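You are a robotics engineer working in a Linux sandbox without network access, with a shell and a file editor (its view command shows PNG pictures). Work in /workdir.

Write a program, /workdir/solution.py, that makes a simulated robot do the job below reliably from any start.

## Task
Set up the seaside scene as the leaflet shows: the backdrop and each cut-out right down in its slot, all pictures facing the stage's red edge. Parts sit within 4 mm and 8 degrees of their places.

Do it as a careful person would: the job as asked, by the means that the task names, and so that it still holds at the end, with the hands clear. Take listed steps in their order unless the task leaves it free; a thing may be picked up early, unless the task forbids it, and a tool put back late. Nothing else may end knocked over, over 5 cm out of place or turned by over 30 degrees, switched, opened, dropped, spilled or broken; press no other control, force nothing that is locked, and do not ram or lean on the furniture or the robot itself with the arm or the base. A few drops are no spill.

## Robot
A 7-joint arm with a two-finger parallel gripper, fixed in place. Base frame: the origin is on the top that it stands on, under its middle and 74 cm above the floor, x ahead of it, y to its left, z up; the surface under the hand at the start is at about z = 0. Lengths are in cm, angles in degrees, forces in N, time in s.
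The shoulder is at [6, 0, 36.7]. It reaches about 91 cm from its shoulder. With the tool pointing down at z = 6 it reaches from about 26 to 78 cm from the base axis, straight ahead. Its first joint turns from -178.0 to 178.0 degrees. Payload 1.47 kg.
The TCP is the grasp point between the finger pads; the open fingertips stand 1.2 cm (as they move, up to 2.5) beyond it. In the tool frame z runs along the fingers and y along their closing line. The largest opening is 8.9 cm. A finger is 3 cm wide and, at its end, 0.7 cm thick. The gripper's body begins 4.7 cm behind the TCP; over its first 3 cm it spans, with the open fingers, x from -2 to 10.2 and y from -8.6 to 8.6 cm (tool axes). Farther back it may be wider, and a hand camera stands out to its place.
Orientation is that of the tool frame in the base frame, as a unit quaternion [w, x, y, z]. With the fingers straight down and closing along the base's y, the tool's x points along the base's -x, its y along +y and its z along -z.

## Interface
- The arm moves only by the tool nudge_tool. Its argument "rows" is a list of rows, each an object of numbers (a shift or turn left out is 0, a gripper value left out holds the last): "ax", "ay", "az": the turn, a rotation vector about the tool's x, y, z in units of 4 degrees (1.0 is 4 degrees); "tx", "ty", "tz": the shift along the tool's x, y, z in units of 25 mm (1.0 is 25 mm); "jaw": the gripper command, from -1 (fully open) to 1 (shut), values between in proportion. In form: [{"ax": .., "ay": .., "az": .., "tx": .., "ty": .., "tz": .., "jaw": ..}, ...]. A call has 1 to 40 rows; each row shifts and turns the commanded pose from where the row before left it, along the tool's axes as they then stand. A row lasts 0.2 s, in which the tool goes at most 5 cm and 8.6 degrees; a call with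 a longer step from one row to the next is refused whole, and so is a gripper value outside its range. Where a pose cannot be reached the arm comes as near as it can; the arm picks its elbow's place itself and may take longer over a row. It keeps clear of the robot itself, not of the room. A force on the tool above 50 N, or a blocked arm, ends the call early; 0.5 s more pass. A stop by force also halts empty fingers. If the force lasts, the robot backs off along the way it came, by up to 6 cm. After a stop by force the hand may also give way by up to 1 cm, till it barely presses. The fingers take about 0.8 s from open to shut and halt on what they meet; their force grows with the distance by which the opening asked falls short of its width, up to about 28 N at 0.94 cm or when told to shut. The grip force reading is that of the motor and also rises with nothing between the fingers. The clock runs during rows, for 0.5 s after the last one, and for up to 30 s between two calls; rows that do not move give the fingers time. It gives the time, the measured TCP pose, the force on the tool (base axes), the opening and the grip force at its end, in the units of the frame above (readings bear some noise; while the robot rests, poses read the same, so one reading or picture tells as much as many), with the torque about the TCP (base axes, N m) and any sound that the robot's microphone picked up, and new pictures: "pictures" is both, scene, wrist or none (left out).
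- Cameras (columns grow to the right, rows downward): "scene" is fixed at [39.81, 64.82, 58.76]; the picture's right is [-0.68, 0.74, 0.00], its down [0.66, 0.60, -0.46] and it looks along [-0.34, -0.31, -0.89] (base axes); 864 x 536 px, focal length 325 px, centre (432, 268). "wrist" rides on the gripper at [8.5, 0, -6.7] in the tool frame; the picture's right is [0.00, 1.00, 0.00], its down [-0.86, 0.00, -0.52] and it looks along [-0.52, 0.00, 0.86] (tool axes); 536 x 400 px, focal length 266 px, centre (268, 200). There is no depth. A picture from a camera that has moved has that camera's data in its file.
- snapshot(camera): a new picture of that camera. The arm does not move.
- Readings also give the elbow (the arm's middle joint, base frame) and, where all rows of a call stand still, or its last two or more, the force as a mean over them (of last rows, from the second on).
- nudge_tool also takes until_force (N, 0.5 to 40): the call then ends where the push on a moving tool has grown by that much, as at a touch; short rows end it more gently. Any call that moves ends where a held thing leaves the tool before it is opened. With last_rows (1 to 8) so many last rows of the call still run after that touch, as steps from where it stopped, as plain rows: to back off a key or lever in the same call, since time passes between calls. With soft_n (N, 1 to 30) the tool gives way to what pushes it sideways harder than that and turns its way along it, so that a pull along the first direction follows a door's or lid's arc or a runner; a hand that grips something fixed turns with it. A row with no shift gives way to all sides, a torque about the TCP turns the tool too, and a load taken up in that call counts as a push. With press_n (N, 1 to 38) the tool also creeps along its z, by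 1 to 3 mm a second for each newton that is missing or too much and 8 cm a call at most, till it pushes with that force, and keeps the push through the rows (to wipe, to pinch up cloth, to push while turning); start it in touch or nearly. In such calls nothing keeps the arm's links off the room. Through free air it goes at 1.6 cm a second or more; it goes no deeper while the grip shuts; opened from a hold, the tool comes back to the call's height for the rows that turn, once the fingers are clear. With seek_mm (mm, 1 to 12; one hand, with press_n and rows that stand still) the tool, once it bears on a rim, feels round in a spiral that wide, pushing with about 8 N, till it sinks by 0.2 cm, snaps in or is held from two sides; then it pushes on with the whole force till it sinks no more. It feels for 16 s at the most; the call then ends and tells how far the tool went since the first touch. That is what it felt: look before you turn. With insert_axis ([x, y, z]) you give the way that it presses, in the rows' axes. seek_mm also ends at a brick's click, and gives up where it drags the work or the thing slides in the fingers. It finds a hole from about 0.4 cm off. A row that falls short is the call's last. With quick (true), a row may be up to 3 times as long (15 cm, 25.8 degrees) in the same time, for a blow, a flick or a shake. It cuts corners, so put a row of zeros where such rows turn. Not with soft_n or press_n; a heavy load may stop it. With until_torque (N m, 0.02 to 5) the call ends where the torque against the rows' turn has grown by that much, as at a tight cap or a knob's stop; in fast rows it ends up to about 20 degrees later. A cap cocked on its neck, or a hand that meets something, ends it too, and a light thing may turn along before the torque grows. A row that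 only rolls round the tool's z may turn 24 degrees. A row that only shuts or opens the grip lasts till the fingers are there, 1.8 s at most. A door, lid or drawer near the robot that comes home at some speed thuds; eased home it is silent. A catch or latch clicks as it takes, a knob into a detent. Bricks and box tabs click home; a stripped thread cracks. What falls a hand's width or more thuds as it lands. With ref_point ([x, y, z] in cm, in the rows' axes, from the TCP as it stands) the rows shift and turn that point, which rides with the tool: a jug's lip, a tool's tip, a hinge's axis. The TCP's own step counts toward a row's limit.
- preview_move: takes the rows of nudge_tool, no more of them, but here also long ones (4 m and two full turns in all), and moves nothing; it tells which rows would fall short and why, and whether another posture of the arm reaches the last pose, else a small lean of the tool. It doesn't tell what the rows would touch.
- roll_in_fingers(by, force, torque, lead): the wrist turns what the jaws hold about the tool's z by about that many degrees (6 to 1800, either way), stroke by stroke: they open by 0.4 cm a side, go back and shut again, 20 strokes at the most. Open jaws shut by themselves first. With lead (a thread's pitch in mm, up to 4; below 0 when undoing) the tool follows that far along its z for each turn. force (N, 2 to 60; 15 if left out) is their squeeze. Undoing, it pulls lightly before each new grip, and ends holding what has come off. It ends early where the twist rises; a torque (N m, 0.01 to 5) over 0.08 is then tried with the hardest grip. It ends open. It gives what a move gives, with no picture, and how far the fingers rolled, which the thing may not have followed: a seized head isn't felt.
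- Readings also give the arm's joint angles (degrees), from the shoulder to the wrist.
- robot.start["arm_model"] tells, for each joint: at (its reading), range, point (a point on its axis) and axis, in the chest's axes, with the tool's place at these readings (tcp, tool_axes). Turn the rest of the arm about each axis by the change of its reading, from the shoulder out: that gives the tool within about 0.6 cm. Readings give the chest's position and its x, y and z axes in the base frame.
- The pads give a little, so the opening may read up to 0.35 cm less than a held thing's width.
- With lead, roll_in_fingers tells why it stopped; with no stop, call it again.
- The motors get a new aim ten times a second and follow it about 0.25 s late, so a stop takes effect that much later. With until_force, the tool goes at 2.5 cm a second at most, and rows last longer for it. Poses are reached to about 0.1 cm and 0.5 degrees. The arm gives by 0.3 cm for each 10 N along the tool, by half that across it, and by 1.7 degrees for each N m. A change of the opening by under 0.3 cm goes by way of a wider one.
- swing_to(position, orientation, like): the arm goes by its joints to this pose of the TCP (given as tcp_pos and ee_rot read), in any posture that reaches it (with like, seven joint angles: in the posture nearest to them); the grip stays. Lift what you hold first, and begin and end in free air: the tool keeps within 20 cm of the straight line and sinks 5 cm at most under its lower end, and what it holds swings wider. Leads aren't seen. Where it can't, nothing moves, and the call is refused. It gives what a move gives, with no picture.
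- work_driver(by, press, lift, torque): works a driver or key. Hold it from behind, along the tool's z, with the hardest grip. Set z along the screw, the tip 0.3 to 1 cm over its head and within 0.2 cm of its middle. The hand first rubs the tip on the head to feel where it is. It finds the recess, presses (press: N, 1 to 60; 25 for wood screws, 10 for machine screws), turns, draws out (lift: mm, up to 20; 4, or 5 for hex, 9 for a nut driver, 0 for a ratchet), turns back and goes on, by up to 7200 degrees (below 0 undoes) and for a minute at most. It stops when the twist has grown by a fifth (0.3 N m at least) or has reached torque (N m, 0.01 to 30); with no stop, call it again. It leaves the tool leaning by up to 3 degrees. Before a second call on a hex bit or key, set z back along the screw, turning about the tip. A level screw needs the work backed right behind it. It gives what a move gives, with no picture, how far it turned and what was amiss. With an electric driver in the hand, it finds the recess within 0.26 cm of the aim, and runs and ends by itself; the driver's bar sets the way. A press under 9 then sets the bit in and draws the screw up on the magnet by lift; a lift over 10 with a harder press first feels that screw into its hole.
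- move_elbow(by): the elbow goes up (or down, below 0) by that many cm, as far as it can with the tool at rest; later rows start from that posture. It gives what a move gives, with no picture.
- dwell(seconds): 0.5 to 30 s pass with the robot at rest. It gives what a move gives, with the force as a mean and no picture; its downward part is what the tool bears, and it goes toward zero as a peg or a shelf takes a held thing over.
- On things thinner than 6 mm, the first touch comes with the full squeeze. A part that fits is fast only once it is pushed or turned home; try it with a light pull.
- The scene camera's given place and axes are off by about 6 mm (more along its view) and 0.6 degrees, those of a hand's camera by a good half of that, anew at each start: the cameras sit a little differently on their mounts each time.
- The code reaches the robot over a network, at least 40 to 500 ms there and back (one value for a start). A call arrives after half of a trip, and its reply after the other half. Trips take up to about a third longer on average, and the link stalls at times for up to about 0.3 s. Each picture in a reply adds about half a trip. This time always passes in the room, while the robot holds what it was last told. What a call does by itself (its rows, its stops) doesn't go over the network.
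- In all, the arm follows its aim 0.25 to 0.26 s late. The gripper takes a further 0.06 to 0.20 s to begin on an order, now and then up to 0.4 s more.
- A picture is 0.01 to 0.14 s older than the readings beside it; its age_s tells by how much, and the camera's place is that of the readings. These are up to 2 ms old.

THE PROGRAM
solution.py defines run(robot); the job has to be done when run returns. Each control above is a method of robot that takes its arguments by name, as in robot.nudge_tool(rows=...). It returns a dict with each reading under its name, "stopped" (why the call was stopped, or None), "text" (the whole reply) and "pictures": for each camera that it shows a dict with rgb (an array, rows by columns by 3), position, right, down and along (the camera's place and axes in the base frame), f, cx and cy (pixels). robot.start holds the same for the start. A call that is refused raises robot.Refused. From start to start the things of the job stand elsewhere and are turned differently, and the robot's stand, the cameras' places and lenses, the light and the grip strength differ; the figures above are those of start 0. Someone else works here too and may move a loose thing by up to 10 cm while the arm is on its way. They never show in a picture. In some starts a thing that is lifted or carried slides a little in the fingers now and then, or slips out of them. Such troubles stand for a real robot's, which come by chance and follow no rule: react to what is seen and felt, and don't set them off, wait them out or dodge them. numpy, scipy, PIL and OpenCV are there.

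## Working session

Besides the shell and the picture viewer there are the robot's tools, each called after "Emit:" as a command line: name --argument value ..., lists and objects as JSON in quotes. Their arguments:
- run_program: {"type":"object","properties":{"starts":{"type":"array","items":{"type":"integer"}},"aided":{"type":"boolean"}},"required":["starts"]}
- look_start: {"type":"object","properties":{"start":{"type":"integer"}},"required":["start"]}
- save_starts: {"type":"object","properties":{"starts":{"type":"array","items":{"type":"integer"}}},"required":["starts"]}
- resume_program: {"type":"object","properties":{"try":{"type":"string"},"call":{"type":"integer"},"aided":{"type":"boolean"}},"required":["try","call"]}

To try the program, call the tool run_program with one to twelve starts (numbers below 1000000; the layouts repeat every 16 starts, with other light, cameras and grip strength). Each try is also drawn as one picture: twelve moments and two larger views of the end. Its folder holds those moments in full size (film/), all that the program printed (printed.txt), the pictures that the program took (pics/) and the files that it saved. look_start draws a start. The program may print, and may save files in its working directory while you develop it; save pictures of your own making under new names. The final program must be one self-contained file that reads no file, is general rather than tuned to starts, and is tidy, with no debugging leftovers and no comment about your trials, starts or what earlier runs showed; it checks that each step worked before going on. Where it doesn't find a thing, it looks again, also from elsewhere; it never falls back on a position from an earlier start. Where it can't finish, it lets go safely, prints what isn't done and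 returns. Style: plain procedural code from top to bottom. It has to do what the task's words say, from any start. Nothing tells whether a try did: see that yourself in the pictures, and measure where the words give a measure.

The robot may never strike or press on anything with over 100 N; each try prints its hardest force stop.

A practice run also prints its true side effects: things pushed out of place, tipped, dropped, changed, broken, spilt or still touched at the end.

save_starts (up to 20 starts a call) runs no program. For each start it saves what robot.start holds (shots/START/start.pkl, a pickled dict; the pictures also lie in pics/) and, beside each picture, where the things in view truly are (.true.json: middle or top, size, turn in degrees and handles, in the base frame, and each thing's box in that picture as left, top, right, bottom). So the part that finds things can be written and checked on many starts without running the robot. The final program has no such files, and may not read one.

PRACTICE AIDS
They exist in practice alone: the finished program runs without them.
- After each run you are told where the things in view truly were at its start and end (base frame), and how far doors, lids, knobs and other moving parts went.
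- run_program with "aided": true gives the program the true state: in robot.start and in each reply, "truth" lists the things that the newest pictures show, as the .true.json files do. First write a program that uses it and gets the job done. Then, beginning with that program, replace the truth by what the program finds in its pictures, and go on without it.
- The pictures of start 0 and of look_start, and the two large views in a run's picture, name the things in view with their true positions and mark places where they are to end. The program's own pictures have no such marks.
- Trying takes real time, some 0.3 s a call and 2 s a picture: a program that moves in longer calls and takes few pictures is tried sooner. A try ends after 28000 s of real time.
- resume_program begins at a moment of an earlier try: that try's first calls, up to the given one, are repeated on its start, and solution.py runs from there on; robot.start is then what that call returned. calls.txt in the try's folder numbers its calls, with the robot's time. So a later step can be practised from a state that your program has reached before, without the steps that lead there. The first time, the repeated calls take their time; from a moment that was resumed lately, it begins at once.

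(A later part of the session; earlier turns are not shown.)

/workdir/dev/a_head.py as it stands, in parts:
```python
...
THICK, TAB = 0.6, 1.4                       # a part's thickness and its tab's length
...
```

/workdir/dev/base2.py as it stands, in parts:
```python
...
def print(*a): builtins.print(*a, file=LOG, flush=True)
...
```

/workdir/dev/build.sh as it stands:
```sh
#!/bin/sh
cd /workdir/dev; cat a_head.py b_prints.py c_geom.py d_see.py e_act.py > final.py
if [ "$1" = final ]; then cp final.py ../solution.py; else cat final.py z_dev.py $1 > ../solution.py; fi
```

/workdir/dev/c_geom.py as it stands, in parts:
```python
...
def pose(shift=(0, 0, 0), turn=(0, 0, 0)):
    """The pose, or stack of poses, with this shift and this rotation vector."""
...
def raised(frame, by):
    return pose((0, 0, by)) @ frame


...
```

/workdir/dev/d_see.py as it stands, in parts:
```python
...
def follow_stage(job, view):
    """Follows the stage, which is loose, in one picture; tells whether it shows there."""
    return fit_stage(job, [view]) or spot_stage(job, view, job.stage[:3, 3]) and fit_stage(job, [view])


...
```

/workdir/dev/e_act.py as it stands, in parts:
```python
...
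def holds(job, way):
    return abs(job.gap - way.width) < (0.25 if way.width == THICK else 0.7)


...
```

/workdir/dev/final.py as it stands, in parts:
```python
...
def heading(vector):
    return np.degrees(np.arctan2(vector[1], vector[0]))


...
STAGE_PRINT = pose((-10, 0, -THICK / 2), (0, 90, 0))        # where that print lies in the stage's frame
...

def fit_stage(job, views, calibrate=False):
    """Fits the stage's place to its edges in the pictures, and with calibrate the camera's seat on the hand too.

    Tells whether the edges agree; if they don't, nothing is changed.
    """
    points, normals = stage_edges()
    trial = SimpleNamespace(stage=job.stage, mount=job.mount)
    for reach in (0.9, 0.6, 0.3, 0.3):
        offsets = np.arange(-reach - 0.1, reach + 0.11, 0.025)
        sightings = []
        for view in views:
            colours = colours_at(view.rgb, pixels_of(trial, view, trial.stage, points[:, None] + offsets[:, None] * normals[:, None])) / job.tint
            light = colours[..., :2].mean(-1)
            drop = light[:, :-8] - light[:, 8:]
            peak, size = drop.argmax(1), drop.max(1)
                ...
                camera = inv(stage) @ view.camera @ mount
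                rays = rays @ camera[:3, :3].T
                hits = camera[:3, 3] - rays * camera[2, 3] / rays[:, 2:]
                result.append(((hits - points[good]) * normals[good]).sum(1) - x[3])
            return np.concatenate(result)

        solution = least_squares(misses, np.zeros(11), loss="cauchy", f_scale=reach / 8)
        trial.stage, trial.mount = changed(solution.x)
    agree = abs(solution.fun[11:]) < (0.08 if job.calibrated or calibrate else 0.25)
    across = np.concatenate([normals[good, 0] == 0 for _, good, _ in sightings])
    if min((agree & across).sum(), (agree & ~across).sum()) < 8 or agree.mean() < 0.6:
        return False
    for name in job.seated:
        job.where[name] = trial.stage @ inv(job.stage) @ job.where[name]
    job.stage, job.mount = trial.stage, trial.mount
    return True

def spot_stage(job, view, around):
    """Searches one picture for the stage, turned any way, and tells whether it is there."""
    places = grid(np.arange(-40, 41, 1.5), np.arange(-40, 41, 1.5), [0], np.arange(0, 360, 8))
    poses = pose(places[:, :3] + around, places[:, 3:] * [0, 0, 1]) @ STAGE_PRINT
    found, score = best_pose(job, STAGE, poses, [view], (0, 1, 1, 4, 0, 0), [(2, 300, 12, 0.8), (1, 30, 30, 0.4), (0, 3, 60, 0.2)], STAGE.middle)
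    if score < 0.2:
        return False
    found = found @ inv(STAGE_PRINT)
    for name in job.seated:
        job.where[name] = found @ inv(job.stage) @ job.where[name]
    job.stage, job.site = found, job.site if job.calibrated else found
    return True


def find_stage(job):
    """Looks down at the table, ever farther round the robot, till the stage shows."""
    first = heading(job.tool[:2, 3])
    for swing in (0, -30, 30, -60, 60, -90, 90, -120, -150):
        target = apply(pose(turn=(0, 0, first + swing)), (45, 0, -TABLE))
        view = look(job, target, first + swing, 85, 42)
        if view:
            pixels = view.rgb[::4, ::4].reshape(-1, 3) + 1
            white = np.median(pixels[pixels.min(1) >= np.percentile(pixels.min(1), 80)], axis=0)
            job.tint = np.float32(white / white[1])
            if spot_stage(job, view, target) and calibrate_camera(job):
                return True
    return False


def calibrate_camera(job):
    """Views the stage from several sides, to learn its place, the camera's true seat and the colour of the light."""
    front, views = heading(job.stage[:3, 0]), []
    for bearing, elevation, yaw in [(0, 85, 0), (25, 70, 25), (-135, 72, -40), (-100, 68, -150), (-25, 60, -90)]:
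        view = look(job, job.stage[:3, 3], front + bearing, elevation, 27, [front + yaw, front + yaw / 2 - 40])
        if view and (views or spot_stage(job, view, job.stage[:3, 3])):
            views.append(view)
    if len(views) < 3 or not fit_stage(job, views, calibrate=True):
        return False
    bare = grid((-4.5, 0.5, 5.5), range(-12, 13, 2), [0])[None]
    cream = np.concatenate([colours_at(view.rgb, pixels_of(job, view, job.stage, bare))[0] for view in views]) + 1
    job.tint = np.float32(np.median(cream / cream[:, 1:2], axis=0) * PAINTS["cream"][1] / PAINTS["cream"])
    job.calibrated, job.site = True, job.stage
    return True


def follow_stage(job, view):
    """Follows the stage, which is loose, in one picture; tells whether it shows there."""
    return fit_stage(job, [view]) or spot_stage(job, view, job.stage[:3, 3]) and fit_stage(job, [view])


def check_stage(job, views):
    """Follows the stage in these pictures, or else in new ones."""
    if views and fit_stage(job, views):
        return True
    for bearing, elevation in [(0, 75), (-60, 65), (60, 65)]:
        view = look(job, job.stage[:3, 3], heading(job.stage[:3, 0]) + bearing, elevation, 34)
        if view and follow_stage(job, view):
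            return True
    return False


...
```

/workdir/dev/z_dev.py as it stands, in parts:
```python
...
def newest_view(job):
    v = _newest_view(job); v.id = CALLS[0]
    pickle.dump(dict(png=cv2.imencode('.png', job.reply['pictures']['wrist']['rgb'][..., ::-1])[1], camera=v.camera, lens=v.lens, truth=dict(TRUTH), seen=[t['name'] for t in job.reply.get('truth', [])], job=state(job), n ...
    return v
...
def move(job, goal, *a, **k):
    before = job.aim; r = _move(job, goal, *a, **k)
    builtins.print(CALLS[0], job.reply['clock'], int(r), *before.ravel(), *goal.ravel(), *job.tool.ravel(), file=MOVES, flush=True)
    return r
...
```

```bash
cd /workdir; cat dev/e_act.py
```

```text
# ---------------------------------------------------------------- planning a grip

@cache
def face_grips(name):
    """Grips with a pad on either face, from all round: the tool's pose in the part's frame, and what it holds."""
    model, grips = MODELS[name], []
    rolls = np.array([12, 24, 35, 45, 60, 75, 90, 105, 120, 150])
    for roll, yaw in product([0, *rolls, *-rolls, 180], (-90, 90)):
        facing = pose(turn=(roll, 0, 0)) @ pointing_down(yaw)
        across, _, ahead = apply(inv(facing), model.face).T
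        rim = apply(inv(facing), model.rim)
        for spot, overlap in product(np.linspace(rim[:, 0].min(), rim[:, 0].max(), 11)[1:-1], np.arange(3.6, 1.3, -0.25)):
            aside = abs(rim[:, 0] - spot)
            tip = rim[aside < 1.5, 2].min() + overlap
            held = (abs(across - spot) < 1.5) & (ahead < tip)
            if held.mean() * model.area > 0.8 and rim[aside < 3, 2].min() > tip - 4.1:
                off_middle = abs(apply(facing, (spot, 0, tip - overlap / 2))[1]) / model.rim[:, 1].max()
                cost = 25 * (3.6 - overlap) + 20 * off_middle + 60 * max(0, 0.4 - held.mean() * model.area / 5) + 1.4 * abs(roll)
                grips.append(SimpleNamespace(cost=cost, tool=facing @ pose((spot, 0, tip - 2.4)), overlap=overlap,
                                             far=rim[:, 2].max() - tip + 2.4, kind=(roll, yaw)))
    return grips


def pinches(job, name, where):
    """Ways to take the part by its faces, the best first. The pads may meet it askew and tip it about its far end."""
    leans = np.array([0, 4, -4] if in_slot(job, where) else [0, 10, 18, 25, 31, 37, -10, -18, -25, -31, -37])
    options = []
    for grip in face_grips(name):
        tool, middle = where @ grip.tool, (0, 0, 2.4 - grip.overlap / 2)
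        if tilt(tool) < 68 + leans.max():
            takes = turned(tool, middle, leans[:, None] * [1, 0, 0])
            for lean, take, slant in zip(leans, takes, tilt(takes)):
                if slant < 68 and (abs(where[2, 0]) < 0.3 or slant <= tilt(tool) + 0.1):
                    options.append(SimpleNamespace(
                        cost=grip.cost + 0.7 * slant + 1.5 * abs(lean) + 35 * bool(lean) + 0.2 * abs(wrist_turn(take)),
                        take=take, grip=grip, lean=lean, width=THICK, kind=(*grip.kind, lean),
                        gap=THICK + 1 + max(0, grip.overlap * np.sin(np.radians(abs(lean))) - 0.3)))
    return sorted(options, key=lambda way: way.cost)


def tipping(way, where):
    """The tool's poses while a part that was met askew tips, till it lies along the pads."""
    if not way.lean:
        return []
    tool, far, middle = where @ way.grip.tool, (0, 0, way.grip.far), (0, 0, 2.4 - way.grip.overlap / 2)
    return [turned(turned(tool, far, (way.lean * share, 0, 0)), middle, (way.lean * (1 - share), 0, 0)) for share in (0.33, 0.67, 1)]


def spans(name, where):
    """Ways to take a part that lies, with the fingertips or their corners on two opposite edges, the best first."""
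    model, options = MODELS[name], []
    for angle, slant in product(range(0, 360, 10), (0, 20, -20, 35, -35)):
        facing = pose(turn=(0, 90 * np.sign(where[2, 0]), 0)) @ pointing_down(angle)
        along, across, _ = apply(inv(facing), model.rim).T
        half = 0.5 if slant else 1.2
        for spot in np.arange(along.min() + 0.6, along.max() - 0.6, 0.4):
            touched, swept = abs(along - spot) < half, abs(along - spot) < half + 0.5
            low, high = across[touched].min(), across[touched].max()
            one, other = along[touched & (across < low + 0.12)], along[touched & (across > high - 0.12)]
            shared = min(one.max(), other.max()) - max(one.min(), other.min())
            if np.ptp(across[swept]) < high - low + 0.25 and high - low < 7.3 and shared > -0.1 * (high - low):
                corner = facing @ pose((spot - 0.4 * np.sign(slant), (low + high) / 2, THICK / 2 - 0.12), (0, slant, 0))
                grip = SimpleNamespace(tool=corner @ pose((1.5 * np.sign(slant), 0, -fingertip(high - low))))
                take = where @ grip.tool
                if tilt(take) < 68:
                    cost = abs(slant) - 15 * min(shared, 1.5) + 4 * abs(spot - along.mean()) + 0.1 * abs(wrist_turn(take))
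                    options.append(SimpleNamespace(cost=cost, take=take, grip=grip, lean=0, width=high - low, gap=high - low + 1.2, kind=(angle, slant)))
    return sorted(options, key=lambda way: way.cost)


def plan(job, name, where, options, goals):
    """The first of these ways of taking the part by which it can be brought to one of the goals; None if there is none."""
    model = MODELS[name]
    fixed, itself = obstacles(job, name), solids(where, model.boxes)
    depths = [[0] if not in_slot(job, goal) else [TAB] if model.tab > 2 else [TAB, 1.1, 0.85, 0.65] for goal in goals]
    endings, failed = {}, []

    def ways_to_put(way, room):
        hand = solids(np.eye(4), hand_boxes(way.width + 1))
        for goal, choice in zip(goals, depths):
            puts = ((goal, depth, raised(goal, choice[0] - depth) @ way.grip.tool) for depth in choice)
            yield from islice((put for put in puts if tilt(put[2]) < 95 and clearance(put[2], hand, fixed) > room), 1)

    for way in options:
        hand, room = solids(np.eye(4), hand_boxes(way.gap)), 0.25 if way.width == THICK else -0.15
        if failed.count(way.kind) > 1 or len(failed) > 60 or endings.get(id(way.grip)) == [] or clearance(way.take, hand, fixed) < room:
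            continue
        if id(way.grip) not in endings:
            endings[id(way.grip)] = list(islice(ways_to_put(way, room), 3))
        way.held, way.tipping = inv(way.grip.tool), tipping(way, where)
        way.approach = way.take @ pose((0, 0, -5.5 if way.width == THICK else -3))
        if not endings[id(way.grip)] or clearance([*path(way.approach, way.take, 2), *way.tipping], hand, fixed) < room \
                or clearance(way.take, (hand[0][4:], hand[1][4:]), itself) < 0.2:
            continue
        last = (way.tipping or [way.take])[-1]
        way.lifted = raised(last, max(3, job.stage[2, 3] + 2.5 - apply(last @ way.held, model.rim)[:, 2].min()))
        way.coming = route(job, job.aim, way.approach, hand, joined([fixed, itself]))
        taking = [way.take, last, way.lifted]
        if way.coming is not None and in_reach(job, way.coming + taking):
            for way.goal, way.depth, put in endings[id(way.grip)]:
                load = joined([solids(np.eye(4), hand_boxes(way.width)), solids(way.held, model.boxes)])
                way.carrying = route(job, way.lifted, raised(put, way.depth + 2.5), load, fixed, 0.8)
                if way.carrying is not None and in_reach(job, way.coming + taking + way.carrying + [put, put @ pose((0, 0, -5))]):
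                    return way
        failed.append(way.kind)
    return None


def spare_slots(job, name):
    """Free slots in which the part can stand for a while, either way round, the nearest first."""
    itself, others = solids(np.eye(4), MODELS[name].boxes[1:]), obstacles(job, name)
    free = [slot for slot, half in zip(slots(job), [half for *_, half in SLOTS] + [MODELS[other].tab for other in job.racks])
            if half >= MODELS[name].tab and clearance(raised(slot, 0.5), itself, others) > 0.2 and norm((slot - job.where[name])[:2, 3]) > 1]
    free.sort(key=lambda slot: norm((slot - job.where[name])[:3, 3]))
    return [slot @ pose(turn=(0, 0, turn)) for slot in free for turn in (0, 180)]


def stands(job, name):
    """Poses in which the part stands free on its tab or on an edge, in the roomiest places."""
    model, others = MODELS[name], obstacles(job, name)
    centre, rolls = model.face.mean(0), pose(turn=np.arange(-180, 180)[:, None] * [1, 0, 0])
    heights = -(rolls[:, 2, :3] @ (model.rim - centre).T).min(1)
    steady = np.flatnonzero(heights == np.min([np.roll(heights, shift) for shift in range(-9, 10)], axis=0))
    places = [*grid((-4.5, 0.5), (0, -7, 7), [0]), *grid((-0.5, -9), (-24, 24), [BOARD])]
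    places.sort(key=lambda place: -clearance(job.stage @ pose(place), solids(np.eye(4), [(-1, -5, 6, 1, 5, 9)]), others))
    return [job.stage @ pose(place + (0, 0, heights[i]), (0, 0, turn)) @ rolls[i] @ pose(-centre)
            for i in sorted(steady, key=lambda i: abs(i - 180)) for place in places[:2] for turn in (0, 180)]


def ledges(job, name):
    """Poses in which the part lies on the stage, the same side up as now, with its top end over the rim."""
    model, where = MODELS[name], job.where[name]
    overhang, side = min(0.45 * model.height + 0.1, 3.2), np.sign(where[2, 0])
    rims = [(-10, y, 0) for y in (0, 4, -4, 8, -8, 11, -11)] + [(x, 15 * end, -90 * end) for end in (1, -1) for x in (-6, -2, 2)]
    return [job.stage @ pose((x, y, THICK / 2), (0, 0, turn + 90 - 90 * side)) @ pose(turn=(0, -90 * side, 0)) @ pose((0, 0, overhang - model.height))
            for x, y, turn in rims]


def slides(job, name):
    """Poses to which a part that lies on the stage can be slid, so that it stands out over the rim; the nearest first."""
    model, where = MODELS[name], job.where[name]
    points, centre = (apply(inv(job.stage) @ where, values) for values in (model.rim, model.face.mean(0)))
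    shifts = []
    for outward, rim in [((-1, 0, 0), 10), ((0, 1, 0), 15), ((0, -1, 0), 15)]:
        out = min(rim + 3.2 - (points @ outward).max(), rim - 0.8 - centre @ outward)
        shifts += [out * np.array(outward) + aside * np.cross(outward, (0, 0, 1)) for aside in (0, 4, -4, 8, -8)]
    shifts = [shift for shift in shifts if norm(shift) > 1 and (abs(centre + shift)[:2] < (9.5, 14.5)).all()]
    return [pose(job.stage[:3, :3] @ shift) @ where for shift in sorted(shifts, key=norm)]


def onward(job, name, where):
    """A way from that pose into the part's own slot or into a spare one."""
    options = pinches(job, name, where)
    return plan(job, name, where, options, [place_of(job, name)]) or plan(job, name, where, options, spare_slots(job, name))


def vacant(job, name, poses):
    itself, others = solids(np.eye(4), MODELS[name].boxes), obstacles(job, name)
    return [rest for rest in poses if clearance(raised(rest, 1.5), itself, others) > 0.4]


# ---------------------------------------------------------------- taking and putting

def holds(job, way):
    return abs(job.gap - way.width) < (0.25 if way.width == THICK else 0.7)


def take(job, way):
    """Grips the part and draws it up; tells whether it is in the fingers."""
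    if not follow(job, way.coming):
        return False
    set_gap(job, way.gap)
    move(job, way.approach)
    arrived = move(job, way.take @ pose((0, 0, -0.8)), 0.5, until_force=4)
    job.aim = job.tool
    if not (arrived and move(job, way.take, 0.4, until_force=4)):
        if norm((job.tool - way.take)[:3, 3]) > 0.5:
            return False
        move(job, job.tool @ pose((0, 0, fingertip(way.gap) - fingertip(way.width) - 0.05)))
    held = inv(job.tool) @ way.take @ way.held
    way.held[[0, 2], 3] = held[[0, 2], 3]
    way.held[:3, :3] = (pose(turn=turn_of(held @ inv(way.held)) * [0, 1, 0]) @ way.held)[:3, :3]
    set_gap(job, 0)
    for tool in way.tipping:
        move(job, tool, 0.5)
    return holds(job, way) and move(job, raised(job.aim, 2), 0.5, until_force=15) and follow(job, [way.lifted], 2) and holds(job, way)


def lower(job, way, part, step=0.3):
    """Lowers the held part to that pose, or till it touches something; gives the pose that it has then."""
    move(job, part @ inv(way.held), step, until_force=5)
    return job.tool @ way.held


def feel_tab(job, model, way, slot):
    """Touches the bare top beside the slot with each corner of the tab, to learn how the part has slid in the fingers."""
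    corner, heights = model.tab - 0.2, []
    swing = 12 if model.tab < 2 else 7
    dip = corner * np.sin(np.radians(swing))
    for side in (-1, 1):
        part = slot @ pose((-1.2 if slot[2, 3] > job.stage[2, 3] - 0.1 else -0.75, 0, 2.5 + 2 * dip), (-side * swing, 0, 0)) @ pose((0, 0, TAB))
        if not (move(job, part @ inv(way.held), 2) and holds(job, way)):
            return
        touched = lower(job, way, raised(part, -3.5 - dip))
        heights.append(apply(inv(slot) @ touched, (0, side * corner, -TAB))[2])
        move(job, raised(job.tool, 1.5), 1)
    angle = np.clip(np.degrees((heights[0] - heights[1]) / (2 * corner)), -12, 12)
    if holds(job, way):
        way.held = turned(way.held @ pose((0, 0, -np.mean(heights))), apply(inv(way.held), (0, 0, 1)), (angle, 0, 0))


def wiggle(job):
    """Bears down lightly and circles, so that a tab that rests on the bevel of the mouth slides in."""
    angles = np.linspace(0, 4 * np.pi, 17)
    offsets = np.column_stack([0.13 * np.cos(angles), 0.2 * np.sin(angles), np.linspace(-0.1, -0.28, len(angles))])
    poses = [job.tool, *(pose(offsets) @ job.tool), raised(job.tool, -0.28)]
    note(job, job.robot.nudge_tool(rows=rows_along(poses)))
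    job.aim = poses[-1]


def push_in(job, way, slot):
    """One try to bring the tab down into the slot; gives how deep it went."""
    def depth():
        return TAB - (inv(slot) @ job.tool @ way.held)[2, 3]

    move(job, raised(slot, TAB + 2.2) @ inv(way.held), 2)
    lower(job, way, raised(slot, TAB + 0.35), 0.5)
    if not job.reply["stopped"]:
        for _ in range(3):
            job.aim = job.tool
            if norm((inv(slot) @ job.tool @ way.held)[:2, 3]) > 0.06:
                move(job, raised(slot, TAB + 0.35) @ inv(way.held))
        job.aim = job.tool
        lower(job, way, raised(slot, TAB - way.depth), 0.4)
    if -0.15 < depth() < min(way.depth - 0.15, 1.0) and holds(job, way):
        wiggle(job)
        lower(job, way, raised(job.aim @ way.held, min(0, depth() - way.depth)))
    return depth()


def insert(job, name, way, upright):
    """Brings the tab into the slot, trying beside it if it bears on the rim; tells whether it went in."""
    model, on_stage = MODELS[name], way.goal[2, 3] > job.stage[2, 3] - 0.1
    spot, slot = inv(job.stage) @ way.goal, way.goal
    beside = [(0, 0), (0, 0), (0, 0.35), (0, -0.35), (0.3, 0), (-0.3, 0), (0, 0), (0, 0.7), (0, -0.7), (0.3, 0.4), (-0.3, -0.4),
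              (0.3, -0.4), (-0.3, 0.4), (0, 0), (0.6, 0), (-0.6, 0), (0, 1.05), (0, -1.05)]
    if not upright:
        feel_tab(job, model, way, slot)
    for attempt, offset in enumerate(beside):
        if on_stage and holds(job, way):
            move(job, raised(slot, TAB + 2.5) @ inv(way.held), 2, rest=1, pictures="wrist")
            follow_stage(job, newest_view(job))
            slot = job.stage @ spot
        if not holds(job, way):
            return False
        depth = push_in(job, way, slot @ pose((*offset, 0)))
        if not holds(job, way):
            return False
        if depth > min(way.depth - 0.15, 1.0):
            job.where[name] = slot
            return True
        move(job, raised(job.tool, max(depth, 0) + 2), 1)
        if attempt % 6 == 0 or abs(depth - 0.1) > 0.3:
            feel_tab(job, model, way, slot)
    return False


def let_go(job, width):
    """Eases the fingers so that the part settles between them, opens them and draws the hand back."""
    set_gap(job, width + 0.35)
    note(job, job.robot.dwell(seconds=0.5))
    set_gap(job, width + 1)
    move(job, job.aim @ pose((0, 0, -5)), 1.5, until_force=10)
    move(job, raised(job.aim, 3), 2)
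    set_gap(job, OPEN)


def carry_out(job, name, way):
    """Takes the part and puts it where the plan says; gives the point where it left the fingers."""
    upright = job.where[name][2, 2] > 0.99
    taken = take(job, way)
    done = taken and follow(job, way.carrying, 2.5) and way.depth and insert(job, name, way, upright)
    if not done and holds(job, way):
        job.where[name] = lower(job, way, raised(job.aim @ way.held, -12))
    point = apply(job.tool @ way.held, MODELS[name].middle)
    let_go(job, max(way.width, job.gap) if taken else way.gap - 1)
    return point


def drag(job, name, goal):
    """Presses on the lying part with the fingertips and slides it to the goal; tells whether there was a way to."""
    model, where = MODELS[name], job.where[name]
    hand, itself, fixed = solids(np.eye(4), hand_boxes(OPEN)), solids(np.eye(4), model.boxes), obstacles(job, name)
    spot, shift = apply(where, model.face.mean(0)) + (0, 0, THICK / 2), pose((goal - where)[:3, 3])
    if clearance(raised(path(where, goal, 1), 0.8), itself, fixed) < min(0, clearance(raised(where, 0.8), itself, fixed)) - 0.1:
        return False
    yaws = sorted(range(-180, 180, 30), key=lambda yaw: abs(wrist_turn(pose(spot) @ pointing_down(yaw))))
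    for slant, yaw in product((0, 15, -15, 30, -30), yaws):
        start = pose(spot) @ pointing_down(yaw) @ pose(turn=(0, slant, 0)) @ pose((1.5 * np.sign(slant), 0, -fingertip(OPEN)))
        if clearance(path(start, shift @ start, 1.5), hand, fixed) > 0.2:
            coming = route(job, job.aim, raised(start, 3), hand, joined([fixed, solids(where, model.boxes)]))
            if coming is not None and in_reach(job, coming + [start, shift @ start]) and follow(job, coming):
                move(job, raised(start, -1.5), 0.3, until_force=3)
                move(job, shift @ job.aim, 0.5, press_n=4)
                move(job, raised(job.tool, 6), 2)
                job.where[name] = goal
                return True
    return False


def bring(job, name):
    """Takes the part a step on: into a slot, onto a free edge, or, if it lies, to where it stands out over the stage's rim.

    Gives the point where it was left, or None if there is no way to move it.
    """
    def stopovers(poses):
        return list(islice((rest for rest in vacant(job, name, poses)[:12] if onward(job, name, rest)), 3))

    where = job.where[name]
    way = onward(job, name, where)
    for options, rests in [(spans(name, where) if abs(where[2, 0]) > 0.3 else [], ledges), (pinches(job, name, where), stands)]:
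        if way is None and plan(job, name, where, options, vacant(job, name, rests(job, name))):
            way = plan(job, name, where, options, stopovers(rests(job, name)))
    if way is not None:
        return carry_out(job, name, way)
    if abs(where[2, 0]) > 0.9:
        goals = vacant(job, name, slides(job, name))
        for goal in stopovers(goals) + goals:
            if drag(job, name, goal):
                return apply(goal, MODELS[name].middle)
    return None


def set_up(job, name):
    """Finds the part, brings it to its slot and checks it there, again and again if it slips; tells whether it is seated."""
    before, around = None, job.where.get(name, job.stage)[:3, 3]
    for _ in range(10):
        if not (name in job.where and locate(job, name) or search(job, name, around, before)):
            return False
        view = survey(job)
        before, around = before or view, bring(job, name)
        if around is None:
            return False
        if norm((job.where[name] - place_of(job, name))[:3, 3]) < 0.5 and is_seated(job, name):
            job.seated.add(name)
            return True
    return False


def run(robot):
    job = SimpleNamespace(robot=robot, random=np.random.default_rng(0), mount=np.eye(4), tint=np.ones(3, np.float32),
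                          calibrated=False, stage=pose((99, 0, 3.3)), site=pose((99, 0, 3.3)), where={}, racks={}, seated=set())
    note(job, robot.start)
    job.aim = job.tool
    job.camera = inv(job.tool) @ newest_view(job).camera
    move(job, raised(job.tool, max(0, 36 - job.tool[2, 3])))
    set_gap(job, OPEN)
    if not find_stage(job):
        print("Not done: the stage was not found, so nothing was set up.")
        return
    find_racks(job)
    for name in [*LEAFLET, *LEAFLET]:
        if name not in job.seated:
            set_up(job, name)
    move(job, raised(job.aim, 6))
    missing = [name for name in LEAFLET if name not in job.seated]
    print("Not done: " + ", ".join(missing) if missing else "The scene is set up.")
```

```bash
cd /workdir; cat dev/z_dev.py; cat dev/exp_drop3.py; cat dev/scen.sh dev/brief.sh; ls runs | tail -20
```

```text
# ======== development tracing (not part of the final program)
import builtins, time, traceback
LOG = open('log.txt', 'w')
np.set_printoptions(precision=2, suppress=True, linewidth=200)
TRUTH = {}
def log(*a): builtins.print(*a, file=LOG, flush=True)
def fmt(m): return f"{m[:3, 3]} r{np.round(turn_of(m), 1)}"
def tru(name):
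    t = next((t for n, t in TRUTH.items() if name in n), None)
    return '' if t is None else f"| true {t['centre']} yaw {t['yaw']} tilt {t['tilt']} foot {t['foot_top_z'][0]}"
def mid(name, m): return apply(m, (0, 0, (MODELS[name].height - TAB) / 2))
def wrap(fname, show):
    f = globals()[fname]
    def g(*a, **k):
        t = time.time(); r = f(*a, **k)
        s = show(r, *a, **k)
        if s is not None: log(f"[{CALLS[0]} t{a[0].reply['clock']:.0f} {time.time() - t:.0f}s] {fname} {s}")
        return r
    globals()[fname] = g
CALLS = [0]; LIMIT = [2500]
class Counting:
    def __init__(self, robot): self._r = robot; self.start = robot.start; self.Refused = robot.Refused
    def __getattr__(self, n):
        f = getattr(self._r, n)
        def g(**k):
            r = f(**k); CALLS[0] += 1
            for t in r.get('truth', []): TRUTH[t['name']] = t
            if n == 'preview_move' and not r['text'].startswith('every'): log('      preview', r['text'][:130])
            if r.get('clock', 0) > LIMIT[0]: raise TimeoutError
            return r
        return g
wrap('move', lambda r, job, goal, *a, **k: None if r else f"STOP {job.tool[:3, 3]} want {goal[:3, 3]} F {job.reply['contact_force']} gap {job.gap} {(job.reply['stopped'] or '')[:70]}")
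wrap('look', lambda r, job, target, b, e, d, *a: f"{target} b{b:.0f} e{e} d{d} {'tcp ' + str(job.tool[:3, 3]) if r else 'NONE'}")
wrap('fit_stage', lambda r, job, views, calibrate=False: f"{r} {fmt(job.stage)} {fmt(job.mount) if calibrate else ''} {tru('stage')[:30]}")
wrap('best_pose', lambda r, job, model, poses, views, *a: None if model is not STAGE and np.size(poses) > 1000 and np.size(poses) < 1e6 and r[1] < 0.17 else f"{next((n for n in MODELS if MODELS[n] is model), 'stage')} {fmt(r[0])} {r[1]:.3f}")
wrap('locate', lambda r, job, name, *a: f"{name} {r} {mid(name, job.where[name])} {fmt(inv(job.stage) @ job.where[name])} {tru(name)}")
wrap('search', lambda r, job, name, around, before: f"{name} {r} around {around} {tru(name)}")
wrap('plan', lambda r, job, name, where, options, goals: f"{name} {len(options)} opts {len(goals)} goals " + ('NONE' if r is None else f"grip {inv(r.held)[:3, 3]} kind {np.array(r.kind)} w {r.width:.1f} tilt {tilt(r.take):.0f} depth {r.depth} goal {fmt(inv(job.stage) @ r.goal)} carry {[np.round(w[:3, 3], 1).tolist() for w in r.carrying]}"))
wrap('take', lambda r, job, way: f"{r} gap {job.gap} {tru(NOW[0])}")
wrap('lower', lambda r, job, way, part, *a: f"{fmt(r)} gap {job.gap} F {job.reply['contact_force']}")
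wrap('feel_tab', lambda r, job, model, way, slot: f"FELT tab {apply(job.tool @ way.held, (0, 0, -TAB))} mid {mid(NOW[0], job.tool @ way.held)} r{turn_of(job.tool @ way.held)} {tru(NOW[0])}")
wrap('push_in', lambda r, job, way, slot: f"depth {r:.2f} of {way.depth} gap {job.gap}")
wrap('wiggle', lambda r, job: f"F {job.reply['contact_force']}")
wrap('insert', lambda r, job, name, way, upright: f"{name} {r}")
wrap('drag', lambda r, job, name, goal: f"{name} {r} {fmt(inv(job.stage) @ goal)}")
wrap('bring', lambda r, job, name: f"{name} {r}")
wrap('swing', lambda r, job, goal: f"{r} {job.reply['joint angles']}" if not r else None)
wrap('let_go', lambda r, job, width: f"{width:.1f}")
wrap('survey', lambda r, job: f"{r is not None}")
wrap('is_seated', lambda r, job, name: f"{name} {r} {tru(name)}")
NOW = ['']
import pickle, os
_newest_view = newest_view
def state(job): return {k: v for k, v in vars(job).items() if k not in ('robot', 'reply', 'random')}
def newest_view(job):
    v = _newest_view(job); v.id = CALLS[0]
    pickle.dump(dict(png=cv2.imencode('.png', job.reply['pictures']['wrist']['rgb'][..., ::-1])[1], camera=v.camera, lens=v.lens, truth=dict(TRUTH), seen=[t['name'] for t in job.reply.get('truth', [])], job=state(job), now=NOW[0]), open(f'view_{v.id:04d}.pkl', 'wb'))
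    return v
MOVES = open('moves.txt', 'w')
_move = move
def move(job, goal, *a, **k):
    before = job.aim; r = _move(job, goal, *a, **k)
    builtins.print(CALLS[0], job.reply['clock'], int(r), *before.ravel(), *goal.ravel(), *job.tool.ravel(), file=MOVES, flush=True)
    return r
_bring = bring
def bring(job, name):
    pickle.dump(dict(job=state(job), name=name), open(f'plan_{CALLS[0]:04d}.pkl', 'wb'))
    return _bring(job, name)
_set_up = set_up
def set_up(job, name):
    NOW[0] = name; log('=====', name); r = _set_up(job, name); log('RESULT', name, r); return r
_run = run
def run(robot):
    try: _run(Counting(robot))
    except TimeoutError: log('TIME LIMIT')
    except Exception: log(traceback.format_exc()); raise

# ======== practice: drop parts on their way
DROPPED = set()
RNG = [None]
_follow = follow
_carry_out = carry_out
CARRY = [None]
def carry_out(job, name, way):
    CARRY[0] = way
    return _carry_out(job, name, way)
def follow(job, ways, step=4.0):
    name = NOW[0]
    if CARRY[0] and ways is CARRY[0].carrying and name not in DROPPED and SCENARIO.get(name):
        DROPPED.add(name); kind, share = SCENARIO[name]
        if RNG[0] is None: RNG[0] = np.random.default_rng(int(abs(job.mount[:3, 3]).sum() * 1e6))
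        poses = [job.aim] + list(ways)
        lens = [norm((a - b)[:3, 3]) for a, b in zip(poses, poses[1:])]
        at = (share or RNG[0].uniform(0.05, 1)) * sum(lens); i = 0
        while at > lens[i]: at -= lens[i]; i += 1
        if kind == 'move':
            _follow(job, poses[1:i + 1], step)
            line = path(job.aim, between(poses[i], poses[i + 1], min(1, (at + 9) / lens[i])), 2.5)
            rows = rows_along(line) + [{}]
            rows[max(0, min(len(rows) - 2, int(at / 2.5) - 1))]['jaw'] = 1 - 2 * 1.0 / 8.9
            note(job, job.robot.nudge_tool(rows=rows)); job.aim = job.tool
            point = job.tool
        else:
            _follow(job, poses[1:i + 1] + [between(poses[i], poses[i + 1], at / lens[i])], step)
            part = job.aim @ CARRY[0].held
            if kind != 'still':
                lean = {'down': -14, 'up': 14}[kind]
                move(job, pose((-2.0 * (kind == 'up'), 0, 0)) @ turned(part, (0, 0, 0), (0, lean, 0)) @ inv(CARRY[0].held), 1)
                move(job, raised(job.aim, -6), 0.5, until_force=3); job.aim = job.tool
            point = job.tool
            set_gap(job, 1.1)
        move(job, raised(job.aim, 7), 2); set_gap(job, 0); move(job, raised(job.aim, 1))
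        log('DROP', name, kind, 'at', apply(inv(job.stage), point[:3, 3]), 'gap', job.gap)
        return False
    return _follow(job, ways, step)
_set_up2 = set_up
TRIED = set()
def set_up(job, name):
    if name not in SCENARIO or name in TRIED: return False
    TRIED.add(name); LIMIT[0] = job.reply['clock'] + 420
    try: return _set_up2(job, name)
    except TimeoutError:
        LIMIT[0] = 1e9; log('TIME LIMIT', name); job.aim = job.tool; set_gap(job, OPEN); move(job, raised(job.aim, 10))
#!/bin/sh
cd /workdir; (cat dev/exp_drop3.py; echo "SCENARIO = $1"; echo "$2") > dev/_scen.py; dev/build.sh _scen.py
#!/bin/sh
# brief.sh run_dir [width] : compact view of a log
grep -v -e preview -e ' look ' -e best_pose -e 'fit_stage True' -e '=====' -e ' lower ' -e STOP -e survey -e let_go -e 'bring ' -e 'take True' -e wiggle -e feel_tab -e 'insert .* True' $1/log.txt | sed -e 's/ carry .*//' -e 's/  */ /g' -e 's/[0-9]* opts //' -e 's/ yaw / y/; s/ tilt / t/g; s/ foot / f/' -e 's/-0\. /0 /g; s/0\. /0 /g; s/ r\[ *0 0 -*0\.\]//' | cut -c1-${2:-200}
013_start9
014_start12
014_start8
014_start9
015_start0
015_start3
016_start1
016_start2
016_start3
016_start5
017_start1
017_start12
017_start19
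017_start7
018_start12
018_start3
019_start0
019_start5
020_start5
021_start2
```

```bash
cd /workdir; grep -c 'fit_stage False' runs/01[78]*/log.txt runs/021*/log.txt; grep -B2 -A2 'fit_stage False' runs/018*/log.txt | cut -c1-220 | head -30; dev/brief.sh runs/021_start2 170 | sed -n '/camper van/,$p' | tail -22
```

```text
runs/017_start1/log.txt:0
runs/017_start12/log.txt:0
runs/017_start19/log.txt:0
runs/017_start7/log.txt:0
runs/018_start12/log.txt:0
runs/018_start3/log.txt:0
runs/021_start2/log.txt:0
[402 t647 44s] search camper van True around [16.82 55.67 14.77] | true [10.2, 54.6, 0.9] y-127.0 t100 f-0.1
[405 t653 3s] plan camper van 1 goals NONE
[405 t653 3s] plan camper van 28 goals NONE
[407 t653 6s] plan camper van 12 goals grip [ 1.99 -0.25 1.38] kind [270 0] w 5.6 t12 depth 0 goal [-7.82 0 0.3 ] r[ 0 -90 -0.]
[409 t653 2s] plan camper van 1 goals grip [ 0 0 4.45] kind [ 0 -90 37] w 0.6 t53 depth 1.4 goal [-7. 10.5 0 ]
[411 t653 2s] plan camper van 1 goals grip [ 0 0 4.45] kind [ 0 -90 37] w 0.6 t53 depth 1.4 goal [-7. 10.5 0 ]
[413 t653 2s] plan camper van 1 goals grip [ 0 0 4.45] kind [ 0 -90 37] w 0.6 t53 depth 1.4 goal [-7. 10.5 0 ]
[415 t653 1s] plan camper van 3 goals grip [ 1.99 -0.25 1.38] kind [270 0] w 5.6 t12 depth 0 goal [-7.82 0 0.3 ] r[ 0 -90 -0.]
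[424 t682 16s] take False gap 0.0 | true [10.3, 54.3, 0.9] y-125.0 t101 f-0.2
[436 t698 8s] locate camper van True [10.35 54.22 0.85] [-12.56 10.36 -2.34] r[-23.6 -97.6 -31.9] | true [10.4, 54.2, 0.9] y-125.0 t99 f-0.2
[439 t705 4s] plan camper van 1 goals NONE
[439 t705 4s] plan camper van 28 goals NONE
[441 t705 8s] plan camper van 12 goals grip [ 1.96 0 1.2 ] kind [0 0] w 5.7 t12 depth 0 goal [-7.82 0 0.3 ] r[ 0 -90 0.]
[443 t705 1s] plan camper van 1 goals grip [ 0 0 4.45] kind [ 0 -90 37] w 0.6 t53 depth 1.4 goal [-7. 10.5 0 ]
[445 t705 2s] plan camper van 1 goals grip [ 0 0 4.45] kind [ 0 -90 37] w 0.6 t53 depth 1.4 goal [-7. 10.5 0 ]
[447 t705 2s] plan camper van 1 goals grip [ 0 0 4.45] kind [ 0 -90 37] w 0.6 t53 depth 1.4 goal [-7. 10.5 0 ]
[449 t705 1s] plan camper van 3 goals grip [ 1.96 0 1.2 ] kind [0 0] w 5.7 t12 depth 0 goal [-7.82 0 0.3 ] r[ 0 -90 0.]
[473 t756 9s] locate camper van True [14.66 43.06 3.59] [-7.94 0.01 0.13] r[ -0.2 -87.5 0 ] | true [14.7, 43.1, 3.6] y-90.0 t90 f3.3
[478 t761 2s] plan camper van 1 goals grip [ 0 0 4.45] kind [ 0 -90 25] w 0.6 t62 depth 1.4 goal [-7. 10.5 0 ]
[503 t805 8s] push_in depth 1.28 of 1.4 gap 0.62
[515 t820 9s] is_seated camper van True | true [17.0, 53.5, 4.7] y-90.0 t0 f1.9
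RESULT camper van True
```

```bash
cd /workdir; cp -r dev/a_head.py dev/b_prints.py dev/c_geom.py dev/d_see.py dev/e_act.py dev/z_dev.py /tmp/; mkdir -p dev/old3; cp dev/[a-e]_*.py dev/z_dev.py dev/old3/
python3 - <<'E'
import re
p='/workdir/dev/e_act.py'; s=open(p).read()
old='''        if on_stage and holds(job, way):
            move(job, raised(slot, TAB + 2.5) @ inv(way.held), 2, rest=1, pictures="wrist")
            follow_stage(job, newest_view(job))
            slot = job.stage @ spot
'''
new='''        if on_stage and holds(job, way):
            for height in (2.5, 12):
                move(job, raised(slot, TAB + height) @ inv(way.held), 2, rest=1, pictures="wrist")
                if follow_stage(job, newest_view(job)):
                    break
            slot = job.stage @ spot
            move(job, pose((0, 0, height - 2.5)) @ raised(slot, TAB + 2.5) @ inv(way.held), 2) if height > 2.5 else None
'''
print(old in s)
E
grep -n "fit_stage\|follow_stage" runs/021_start2/log.txt | head -5; sed -n 1,60p runs/018_start3/log.txt | cut -c1-190
```

```text
True
11:[23 t31 0s] fit_stage True [23.94 43.01  3.4 ] r[-0.   0.  -0.4] [-0.09  0.26  0.59] r[-0.  -0.2  0.5] | true [24.0, 43.0, 2.2] yaw -
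29:[38 t55 0s] fit_stage True [23.97 43.02  3.4 ] r[-0.   0.  -0.3]  | true [24.0, 43.0, 2.2] yaw -
45:[75 t109 0s] fit_stage True [23.95 43.02  3.4 ] r[-0.   0.  -0.3]  | true [24.0, 43.0, 2.2] yaw -
57:[93 t147 0s] fit_stage True [23.98 43.02  3.4 ] r[-0.   0.  -0.3]  | true [24.0, 43.0, 2.2] yaw -
74:[125 t196 0s] fit_stage True [23.95 43.02  3.4 ] r[-0.   0.  -0.3]  | true [24.0, 43.0, 2.2] yaw -
[5 t5 2s] look [18.42 41.06  3.3 ] b66 e85 d42 tcp [23.57 39.26 36.27]
[5 t5 1s] best_pose stage [14.48 27.8   3.  ] r[-0.1 90.   0.1] 0.493
[8 t10 3s] look [24.48 27.82  3.3 ] b0 e85 d27 tcp [29.29 27.88 21.5 ]
[8 t10 1s] best_pose stage [14.38 27.84  3.  ] r[-0.1 90.   0.1] 0.519
[11 t14 4s] look [24.38 27.86  3.3 ] b25 e70 d27 tcp [24.18 27.88 22.25]
[14 t17 4s] look [24.38 27.86  3.3 ] b-135 e72 d27 tcp [32.91 27.49 20.1 ]
[17 t21 4s] look [24.38 27.86  3.3 ] b-100 e68 d27 tcp [22.94 29.08 22.11]
[20 t24 3s] look [24.38 27.86  3.3 ] b-25 e60 d27 tcp [16.44 25.54 20.22]
[20 t24 0s] fit_stage True [24.02 27.97  3.33] r[ 0.  0. -0.] [ 0.12 -0.32  0.13] r[ 0.1 -0.   0.1] | true [24.0, 28.0, 2.2] yaw -
[23 t28 3s] look [26.04 51.97  6.33] b-0 e45 d30 tcp [11.64 45.72 21.79]
[23 t28 0s] best_pose backdrop [38.88 45.98  2.73] r[ 0.  0. -0.] 0.462
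[23 t28 0s] best_pose balloon [27.65 49.46  2.73] r[ 0.  0. -0.] 0.465
[23 t28 0s] best_pose pine tree [27.63 56.98  2.73] r[ 0.  0. -0.] 0.376
[23 t28 0s] best_pose camper van [18.54 49.42  2.73] r[ 0.  0. -0.] 0.391
[23 t28 0s] best_pose parasol [18.58 56.99  2.73] r[ 0.  0. -0.] 0.378
      preview would fall short: row 5, 6 (row 5: the arm would meet the robot's body; short by 4.8 cm and 3.0 degrees; no clear posture reaches 
      preview would fall short: row 5, 6 (row 5: the arm would meet the robot's body; short by 1.9 cm and 2.0 degrees; no clear posture reaches 
      preview would fall short: row 3, 4, 5, 6 (row 3: the arm would meet the robot's body; short by 8.5 cm and 7.0 degrees; no clear posture re
[29 t33 6s] look [26.    3.97  6.33] b-35 e45 d30 tcp [17.6   9.81 25.35]
[29 t33 0s] best_pose lighthouse [29.59 -1.07  2.73] r[ 0.  0. -0.] 0.353
[29 t33 0s] best_pose sailing boat [29.61  6.38  2.73] r[ 0.  0. -0.] 0.299
[29 t33 0s] best_pose beach hut [19.56  6.44  2.73] r[ 0.  0. -0.] 0.413
[29 t33 0s] best_pose sandcastle [19.58 -1.11  2.73] r[ 0.  0. -0.] 0.280
===== backdrop
[33 t39 3s] look [25.02 27.97  3.33] b-0 e88 d44 tcp [30.01 28.08 38.41]
[33 t39 0s] fit_stage True [24.04 27.95  3.33] r[ 0.   0.  -0.1]  | true [24.0, 28.0, 2.2] yaw -
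[33 t39 5s] survey True
[36 t43 3s] look [38.88 45.98  9.23] b-0 e40 d28 tcp [28.5  45.86 26.08]
[39 t46 3s] look [38.88 45.98  9.23] b30 e58 d28 tcp [35.64 40.87 28.07]
[39 t46 0s] best_pose backdrop [39.12 45.96  2.73] r[ 0.  0. -0.] 0.539
[39 t46 0s] best_pose backdrop [39.   45.98  2.86] r[ 0.  -0.1 -0.1] 0.566
[39 t46 6s] locate backdrop True [39.12 45.96  8.53] [15.05 18.03 -0.6 ] r[-0. -0.  0.] | true [39.0, 46.0, 8.5] yaw -90.0 tilt 0 foot 1.3
[42 t47 1s] plan backdrop 2064 opts 1 goals grip [ 0.   5.4 11.6] kind [  0 -90   0] w 0.6 tilt 0 depth 1.4 goal [8. 0. 0.] r[-0. -0. -0.] carry [[32.1, 33.3, 18.8]]
[51 t63 13s] take True gap 0.62 | true [39.1, 45.9, 12.9] yaw -90.0 tilt 0 foot 5.6
[53 t66 0s] fit_stage True [24.02 27.97  3.33] r[ 0.   0.  -0.1]  | true [24.0, 28.0, 2.2] yaw -
[55 t69 2s] lower [32.06 28.03  5.07] r[-0.2 -0.2 -0.1] gap 0.62 F [-0.4, -0.4, -2.0]
[57 t71 3s] lower [31.96 27.89  3.41] r[-0.2  0.2 -0.3] gap 0.62 F [0.0, -0.2, -2.2]
[57 t71 7s] push_in depth 1.32 of 1.4 gap 0.62
[57 t71 9s] insert backdrop True
[63 t79 37s] bring backdrop [31.97 27.91  9.91]
[66 t83 4s] look [32.02 27.96  9.83] b-0 e40 d28 tcp [19.93 23.11 24.94]
[69 t86 4s] look [32.02 27.96  9.83] b30 e58 d28 tcp [28.63 19.94 27.61]
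[69 t86 0s] fit_stage True [24.04 27.86  3.33] r[ 0.  0. -0.]  | true [24.0, 28.0, 2.2] yaw -
[69 t86 0s] best_pose backdrop [32.18 27.94  3.11] r[ 0.1 -0.3  0.3] 0.531
[69 t86 0s] best_pose backdrop [32.04 27.95  3.33] r[ 0.   0.2 -0. ] 0.507
[69 t86 8s] is_seated backdrop True | true [32.0, 28.0, 9.1] yaw -90.0 tilt 0 foot 1.9
RESULT backdrop True
===== pine tree
[73 t91 4s] look [25.02 27.97  3.33] b-0 e88 d44 tcp [30.05 27.89 38.28]
[73 t91 0s] fit_stage True [24.03 27.94  3.33] r[ 0.   0.  -0.1]  | true [24.0, 28.0, 2.2] yaw -
[73 t91 5s] survey True
[76 t96 4s] look [27.63 56.98  7.18] b-0 e40 d24 tcp [20.35 57.11 21.29]
[79 t98 3s] look [27.63 56.98  7.18] b30 e58 d24 tcp [26.46 52.92 23.01]
[79 t98 0s] best_pose pine tree [27.58 56.98  2.73] r[ 0.  0. -0.] 0.403
[79 t98 0s] best_pose pine tree [27.67 56.86  2.65] r[-0.8 -0.8 -1.3] 0.416
[79 t98 8s] locate pine tree True [27.58 56.98  6.48] [ 3.51 29.04 -0.6 ] r[0. 0. 0.] | true [27.5, 57.0, 6.4] yaw -90.0 tilt 0 foot 1.3
[82 t100 2s] plan pine tree 3900 opts 1 goals grip [0. 0. 9.] kind [  0 -90   0] w 0.6 tilt 0 depth 0.65 goal [  3.  -10.5   0. ] r[ 0.  0. -0.] carry [[26.1, 57.0, 16.2], [26.0, 17.4, 16.2]
[91 t116 12s] take True gap 0.58 | true [27.5, 57.0, 11.0] yaw -90.0 tilt 0 foot 5.8
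[95 t123 0s] fit_stage True [24.04 27.99  3.33] r[ 0.   0.  -0.1]  | true [24.0, 28.0, 2.2] yaw -
[97 t125 2s] lower [27.08 17.5   5.04] r[ 0.1 -0.1 -0.2] gap 0.58 F [0.2, 0.1, -0.5]
```

```bash
cd /workdir; python3 - <<'E'
def sub(p, old, new):
    s=open(p).read(); assert s.count(old)==1, (p, old, s.count(old)); open(p,'w').write(s.replace(old,new))
E_='/workdir/dev/e_act.py'; D='/workdir/dev/d_see.py'; Z='/workdir/dev/z_dev.py'
sub(E_, '''            move(job, raised(slot, TAB + 2.5) @ inv(way.held), 2, rest=1, pictures="wrist")
            follow_stage(job, newest_view(job))
            slot = job.stage @ spot
''', '''            slot = sight_slot(job, way, spot)
''')
sub(E_, '''def insert(job, name, way, upright):''', '''def sight_slot(job, way, spot):
    """Holds the part over that spot of the stage and looks where the stage is, from higher up if it has moved far."""
    for height in (2.5, 16, 16):
        slot = job.stage @ spot
        move(job, raised(slot, TAB + height) @ inv(way.held), 2, rest=1, pictures="wrist")
        if follow_stage(job, newest_view(job)) and norm((job.stage @ spot - slot)[:3, 3]) < 1:
            break
    return job.stage @ spot


def insert(job, name, way, upright):''')
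sub(D, 'def fit_stage(job, views, calibrate=False):', 'def fit_stage(job, views, guess, calibrate=False):')
sub(D, 'trial = SimpleNamespace(stage=job.stage, mount=job.mount)', 'trial = SimpleNamespace(stage=guess, mount=job.mount)')
sub(D, '"""Searches one picture for the stage, turned any way, and tells whether it is there."""', '"""Searches one picture for the stage, turned any way; gives its rough pose, or None."""')
sub(D, '''    if score < 0.2:
        return False
    found = found @ inv(STAGE_PRINT)
    for name in job.seated:
        job.where[name] = found @ inv(job.stage) @ job.where[name]
    job.stage, job.site = found, job.site if job.calibrated else found
    return True
''', '''    return found @ inv(STAGE_PRINT) if score > 0.2 else None
''')
sub(D, '''            if spot_stage(job, view, target) and calibrate_camera(job):
                return True
''', '''            found = spot_stage(job, view, target)
            if found is not None and calibrate_camera(job, found):
                return True
''')
sub(D, '''def calibrate_camera(job):''', '''def calibrate_camera(job, guess):''')
sub(D, '''    front, views = heading(job.stage[:3, 0]), []
''', '''    front, views = heading(guess[:3, 0]), []
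    job.stage = job.site = guess
''')
sub(D, '''        if view and (views or spot_stage(job, view, job.stage[:3, 3])):
            views.append(view)
    if len(views) < 3 or not fit_stage(job, views, calibrate=True):
''', '''        found = view and (job.stage if views else spot_stage(job, view, guess[:3, 3]))
        if found is not None:
            job.stage = job.site = found
            views.append(view)
    if len(views) < 3 or not fit_stage(job, views, job.stage, calibrate=True):
''')
sub(D, '''    return fit_stage(job, [view]) or spot_stage(job, view, job.stage[:3, 3]) and fit_stage(job, [view])
''', '''    if fit_stage(job, [view], job.stage):
        return True
    found = spot_stage(job, view, job.stage[:3, 3])
    return found is not None and fit_stage(job, [view], found)
''')
sub(D, 'if views and fit_stage(job, views):', 'if views and fit_stage(job, views, job.stage):')
sub(D, 'agree = abs(solution.fun[11:]) < (0.08 if job.calibrated or calibrate else 0.25)', 'agree = abs(solution.fun[11:]) < 0.08')
sub(D, 'job.calibrated, job.site = True, job.stage', 'job.site = job.stage')
sub(E_, 'calibrated=False, ', '')
sub(Z, 'lambda r, job, views, calibrate=False:', 'lambda r, job, views, guess, calibrate=False:')
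E
grep -n calibrated dev/*.py | grep -v final.py; dev/build.sh; python3 -c "import ast;ast.parse(open('/workdir/solution.py').read())"
```

```text
dev/off.py:8:    job=SimpleNamespace(random=np.random.default_rng(0), mount=np.eye(4), tint=np.ones(3,np.float32), calibrated=True, stage=pose(stage), site=pose(stage), where={}, racks={}, seated=set())
```

Emit:
run_program --starts '[35,37]'

```text
start 35: the program ran to its end; ended at 738 s after 770 calls; force stops 0; side effects: none; picture: runs/022_start35/film.png
truly, at the start (base frame, cm): seaside backdrop middle [39.0, 46.0, 8.5], turned -90.0 degrees; lighthouse cut-out middle [29.5, -1.0, 6.8], turned -90.0 degrees; balloon cut-out middle [27.5, 49.5, 6.7], turned -90.0 degrees; pine tree cut-out middle [27.5, 57.0, 6.4], turned -90.0 degrees; sailing boat cut-out middle [29.5, 6.6, 5.5], turned -90.0 degrees; beach hut cut-out middle [19.5, 6.5, 5.0], turned -90.0 degrees; camper van cut-out middle [18.5, 49.5, 4.1], turned -90.0 degrees; sandcastle cut-out middle [19.5, -1.0, 4.2], turned -90.0 degrees; parasol cut-out middle [18.5, 57.0, 4.7], turned -90.0 degrees; slotted stage middle [24.0, 28.0, 2.2], turned -90.0 degrees; cut-out board middle [27.5, 28.0, 2.1], turned -90.0 degrees
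truly, at the end (base frame, cm): seaside backdrop middle [32.1, 28.1, 9.1], turned -90.0 degrees; lighthouse cut-out middle [27.1, 38.5, 7.4], turned -90.0 degrees; balloon cut-out middle [27.2, 24.5, 7.3], turned -90.0 degrees; pine tree cut-out middle [27.2, 17.5, 7.0], turned -90.0 degrees; sailing boat cut-out middle [22.1, 31.5, 6.1], turned -90.0 degrees; beach hut cut-out middle [22.2, 17.5, 5.6], turned -90.0 degrees; camper van cut-out middle [17.1, 38.5, 4.7], turned -90.0 degrees; sandcastle cut-out middle [17.1, 31.5, 4.8], turned -90.0 degrees; parasol cut-out middle [17.2, 24.4, 5.3], turned -90.0 degrees; slotted stage middle [24.1, 28.0, 2.2], turned -90.0 degrees; cut-out board middle [27.6, 28.0, 2.1], turned -90.0 degrees
The scene is set up.

start 37: the program ran to its end; ended at 516 s after 416 calls; force stops 0; side effects: none; picture: runs/022_start37/film.png
truly, at the start (base frame, cm): seaside backdrop middle [44.0, 56.0, 8.5], turned -90.0 degrees; lighthouse cut-out middle [34.5, 9.0, 6.8], turned -90.0 degrees; balloon cut-out middle [32.5, 59.5, 6.7], turned -90.0 degrees; pine tree cut-out middle [32.5, 67.0, 6.4], turned -90.0 degrees; sailing boat cut-out middle [34.5, 16.6, 5.5], turned -90.0 degrees; beach hut cut-out middle [24.5, 16.5, 5.0], turned -90.0 degrees; camper van cut-out middle [23.5, 59.5, 4.1], turned -90.0 degrees; sandcastle cut-out middle [24.5, 9.0, 4.2], turned -90.0 degrees; parasol cut-out middle [23.5, 67.0, 4.7], turned -90.0 degrees; slotted stage middle [29.0, 38.0, 2.2], turned -90.0 degrees; cut-out board middle [32.5, 38.0, 2.1], turned -90.0 degrees
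truly, at the end (base frame, cm): seaside backdrop middle [37.0, 38.0, 9.1], turned -90.0 degrees; lighthouse cut-out middle [32.0, 48.5, 7.4], turned -90.0 degrees; balloon cut-out middle [32.0, 34.5, 7.3], turned -90.0 degrees; pine tree cut-out middle [32.0, 27.5, 7.0], turned -90.0 degrees; sailing boat cut-out middle [27.0, 41.5, 6.1], turned -90.0 degrees; beach hut cut-out middle [27.0, 27.5, 5.6], turned -90.0 degrees; camper van cut-out middle [22.0, 48.6, 4.7], turned -90.0 degrees; sandcastle cut-out middle [22.0, 41.6, 4.8], turned -90.0 degrees; parasol cut-out middle [22.0, 34.5, 5.3], turned -90.0 degrees; slotted stage middle [29.0, 38.0, 2.2], turned -90.0 degrees; cut-out board middle [32.5, 38.0, 2.1], turned -90.0 degrees
The scene is set up.
```

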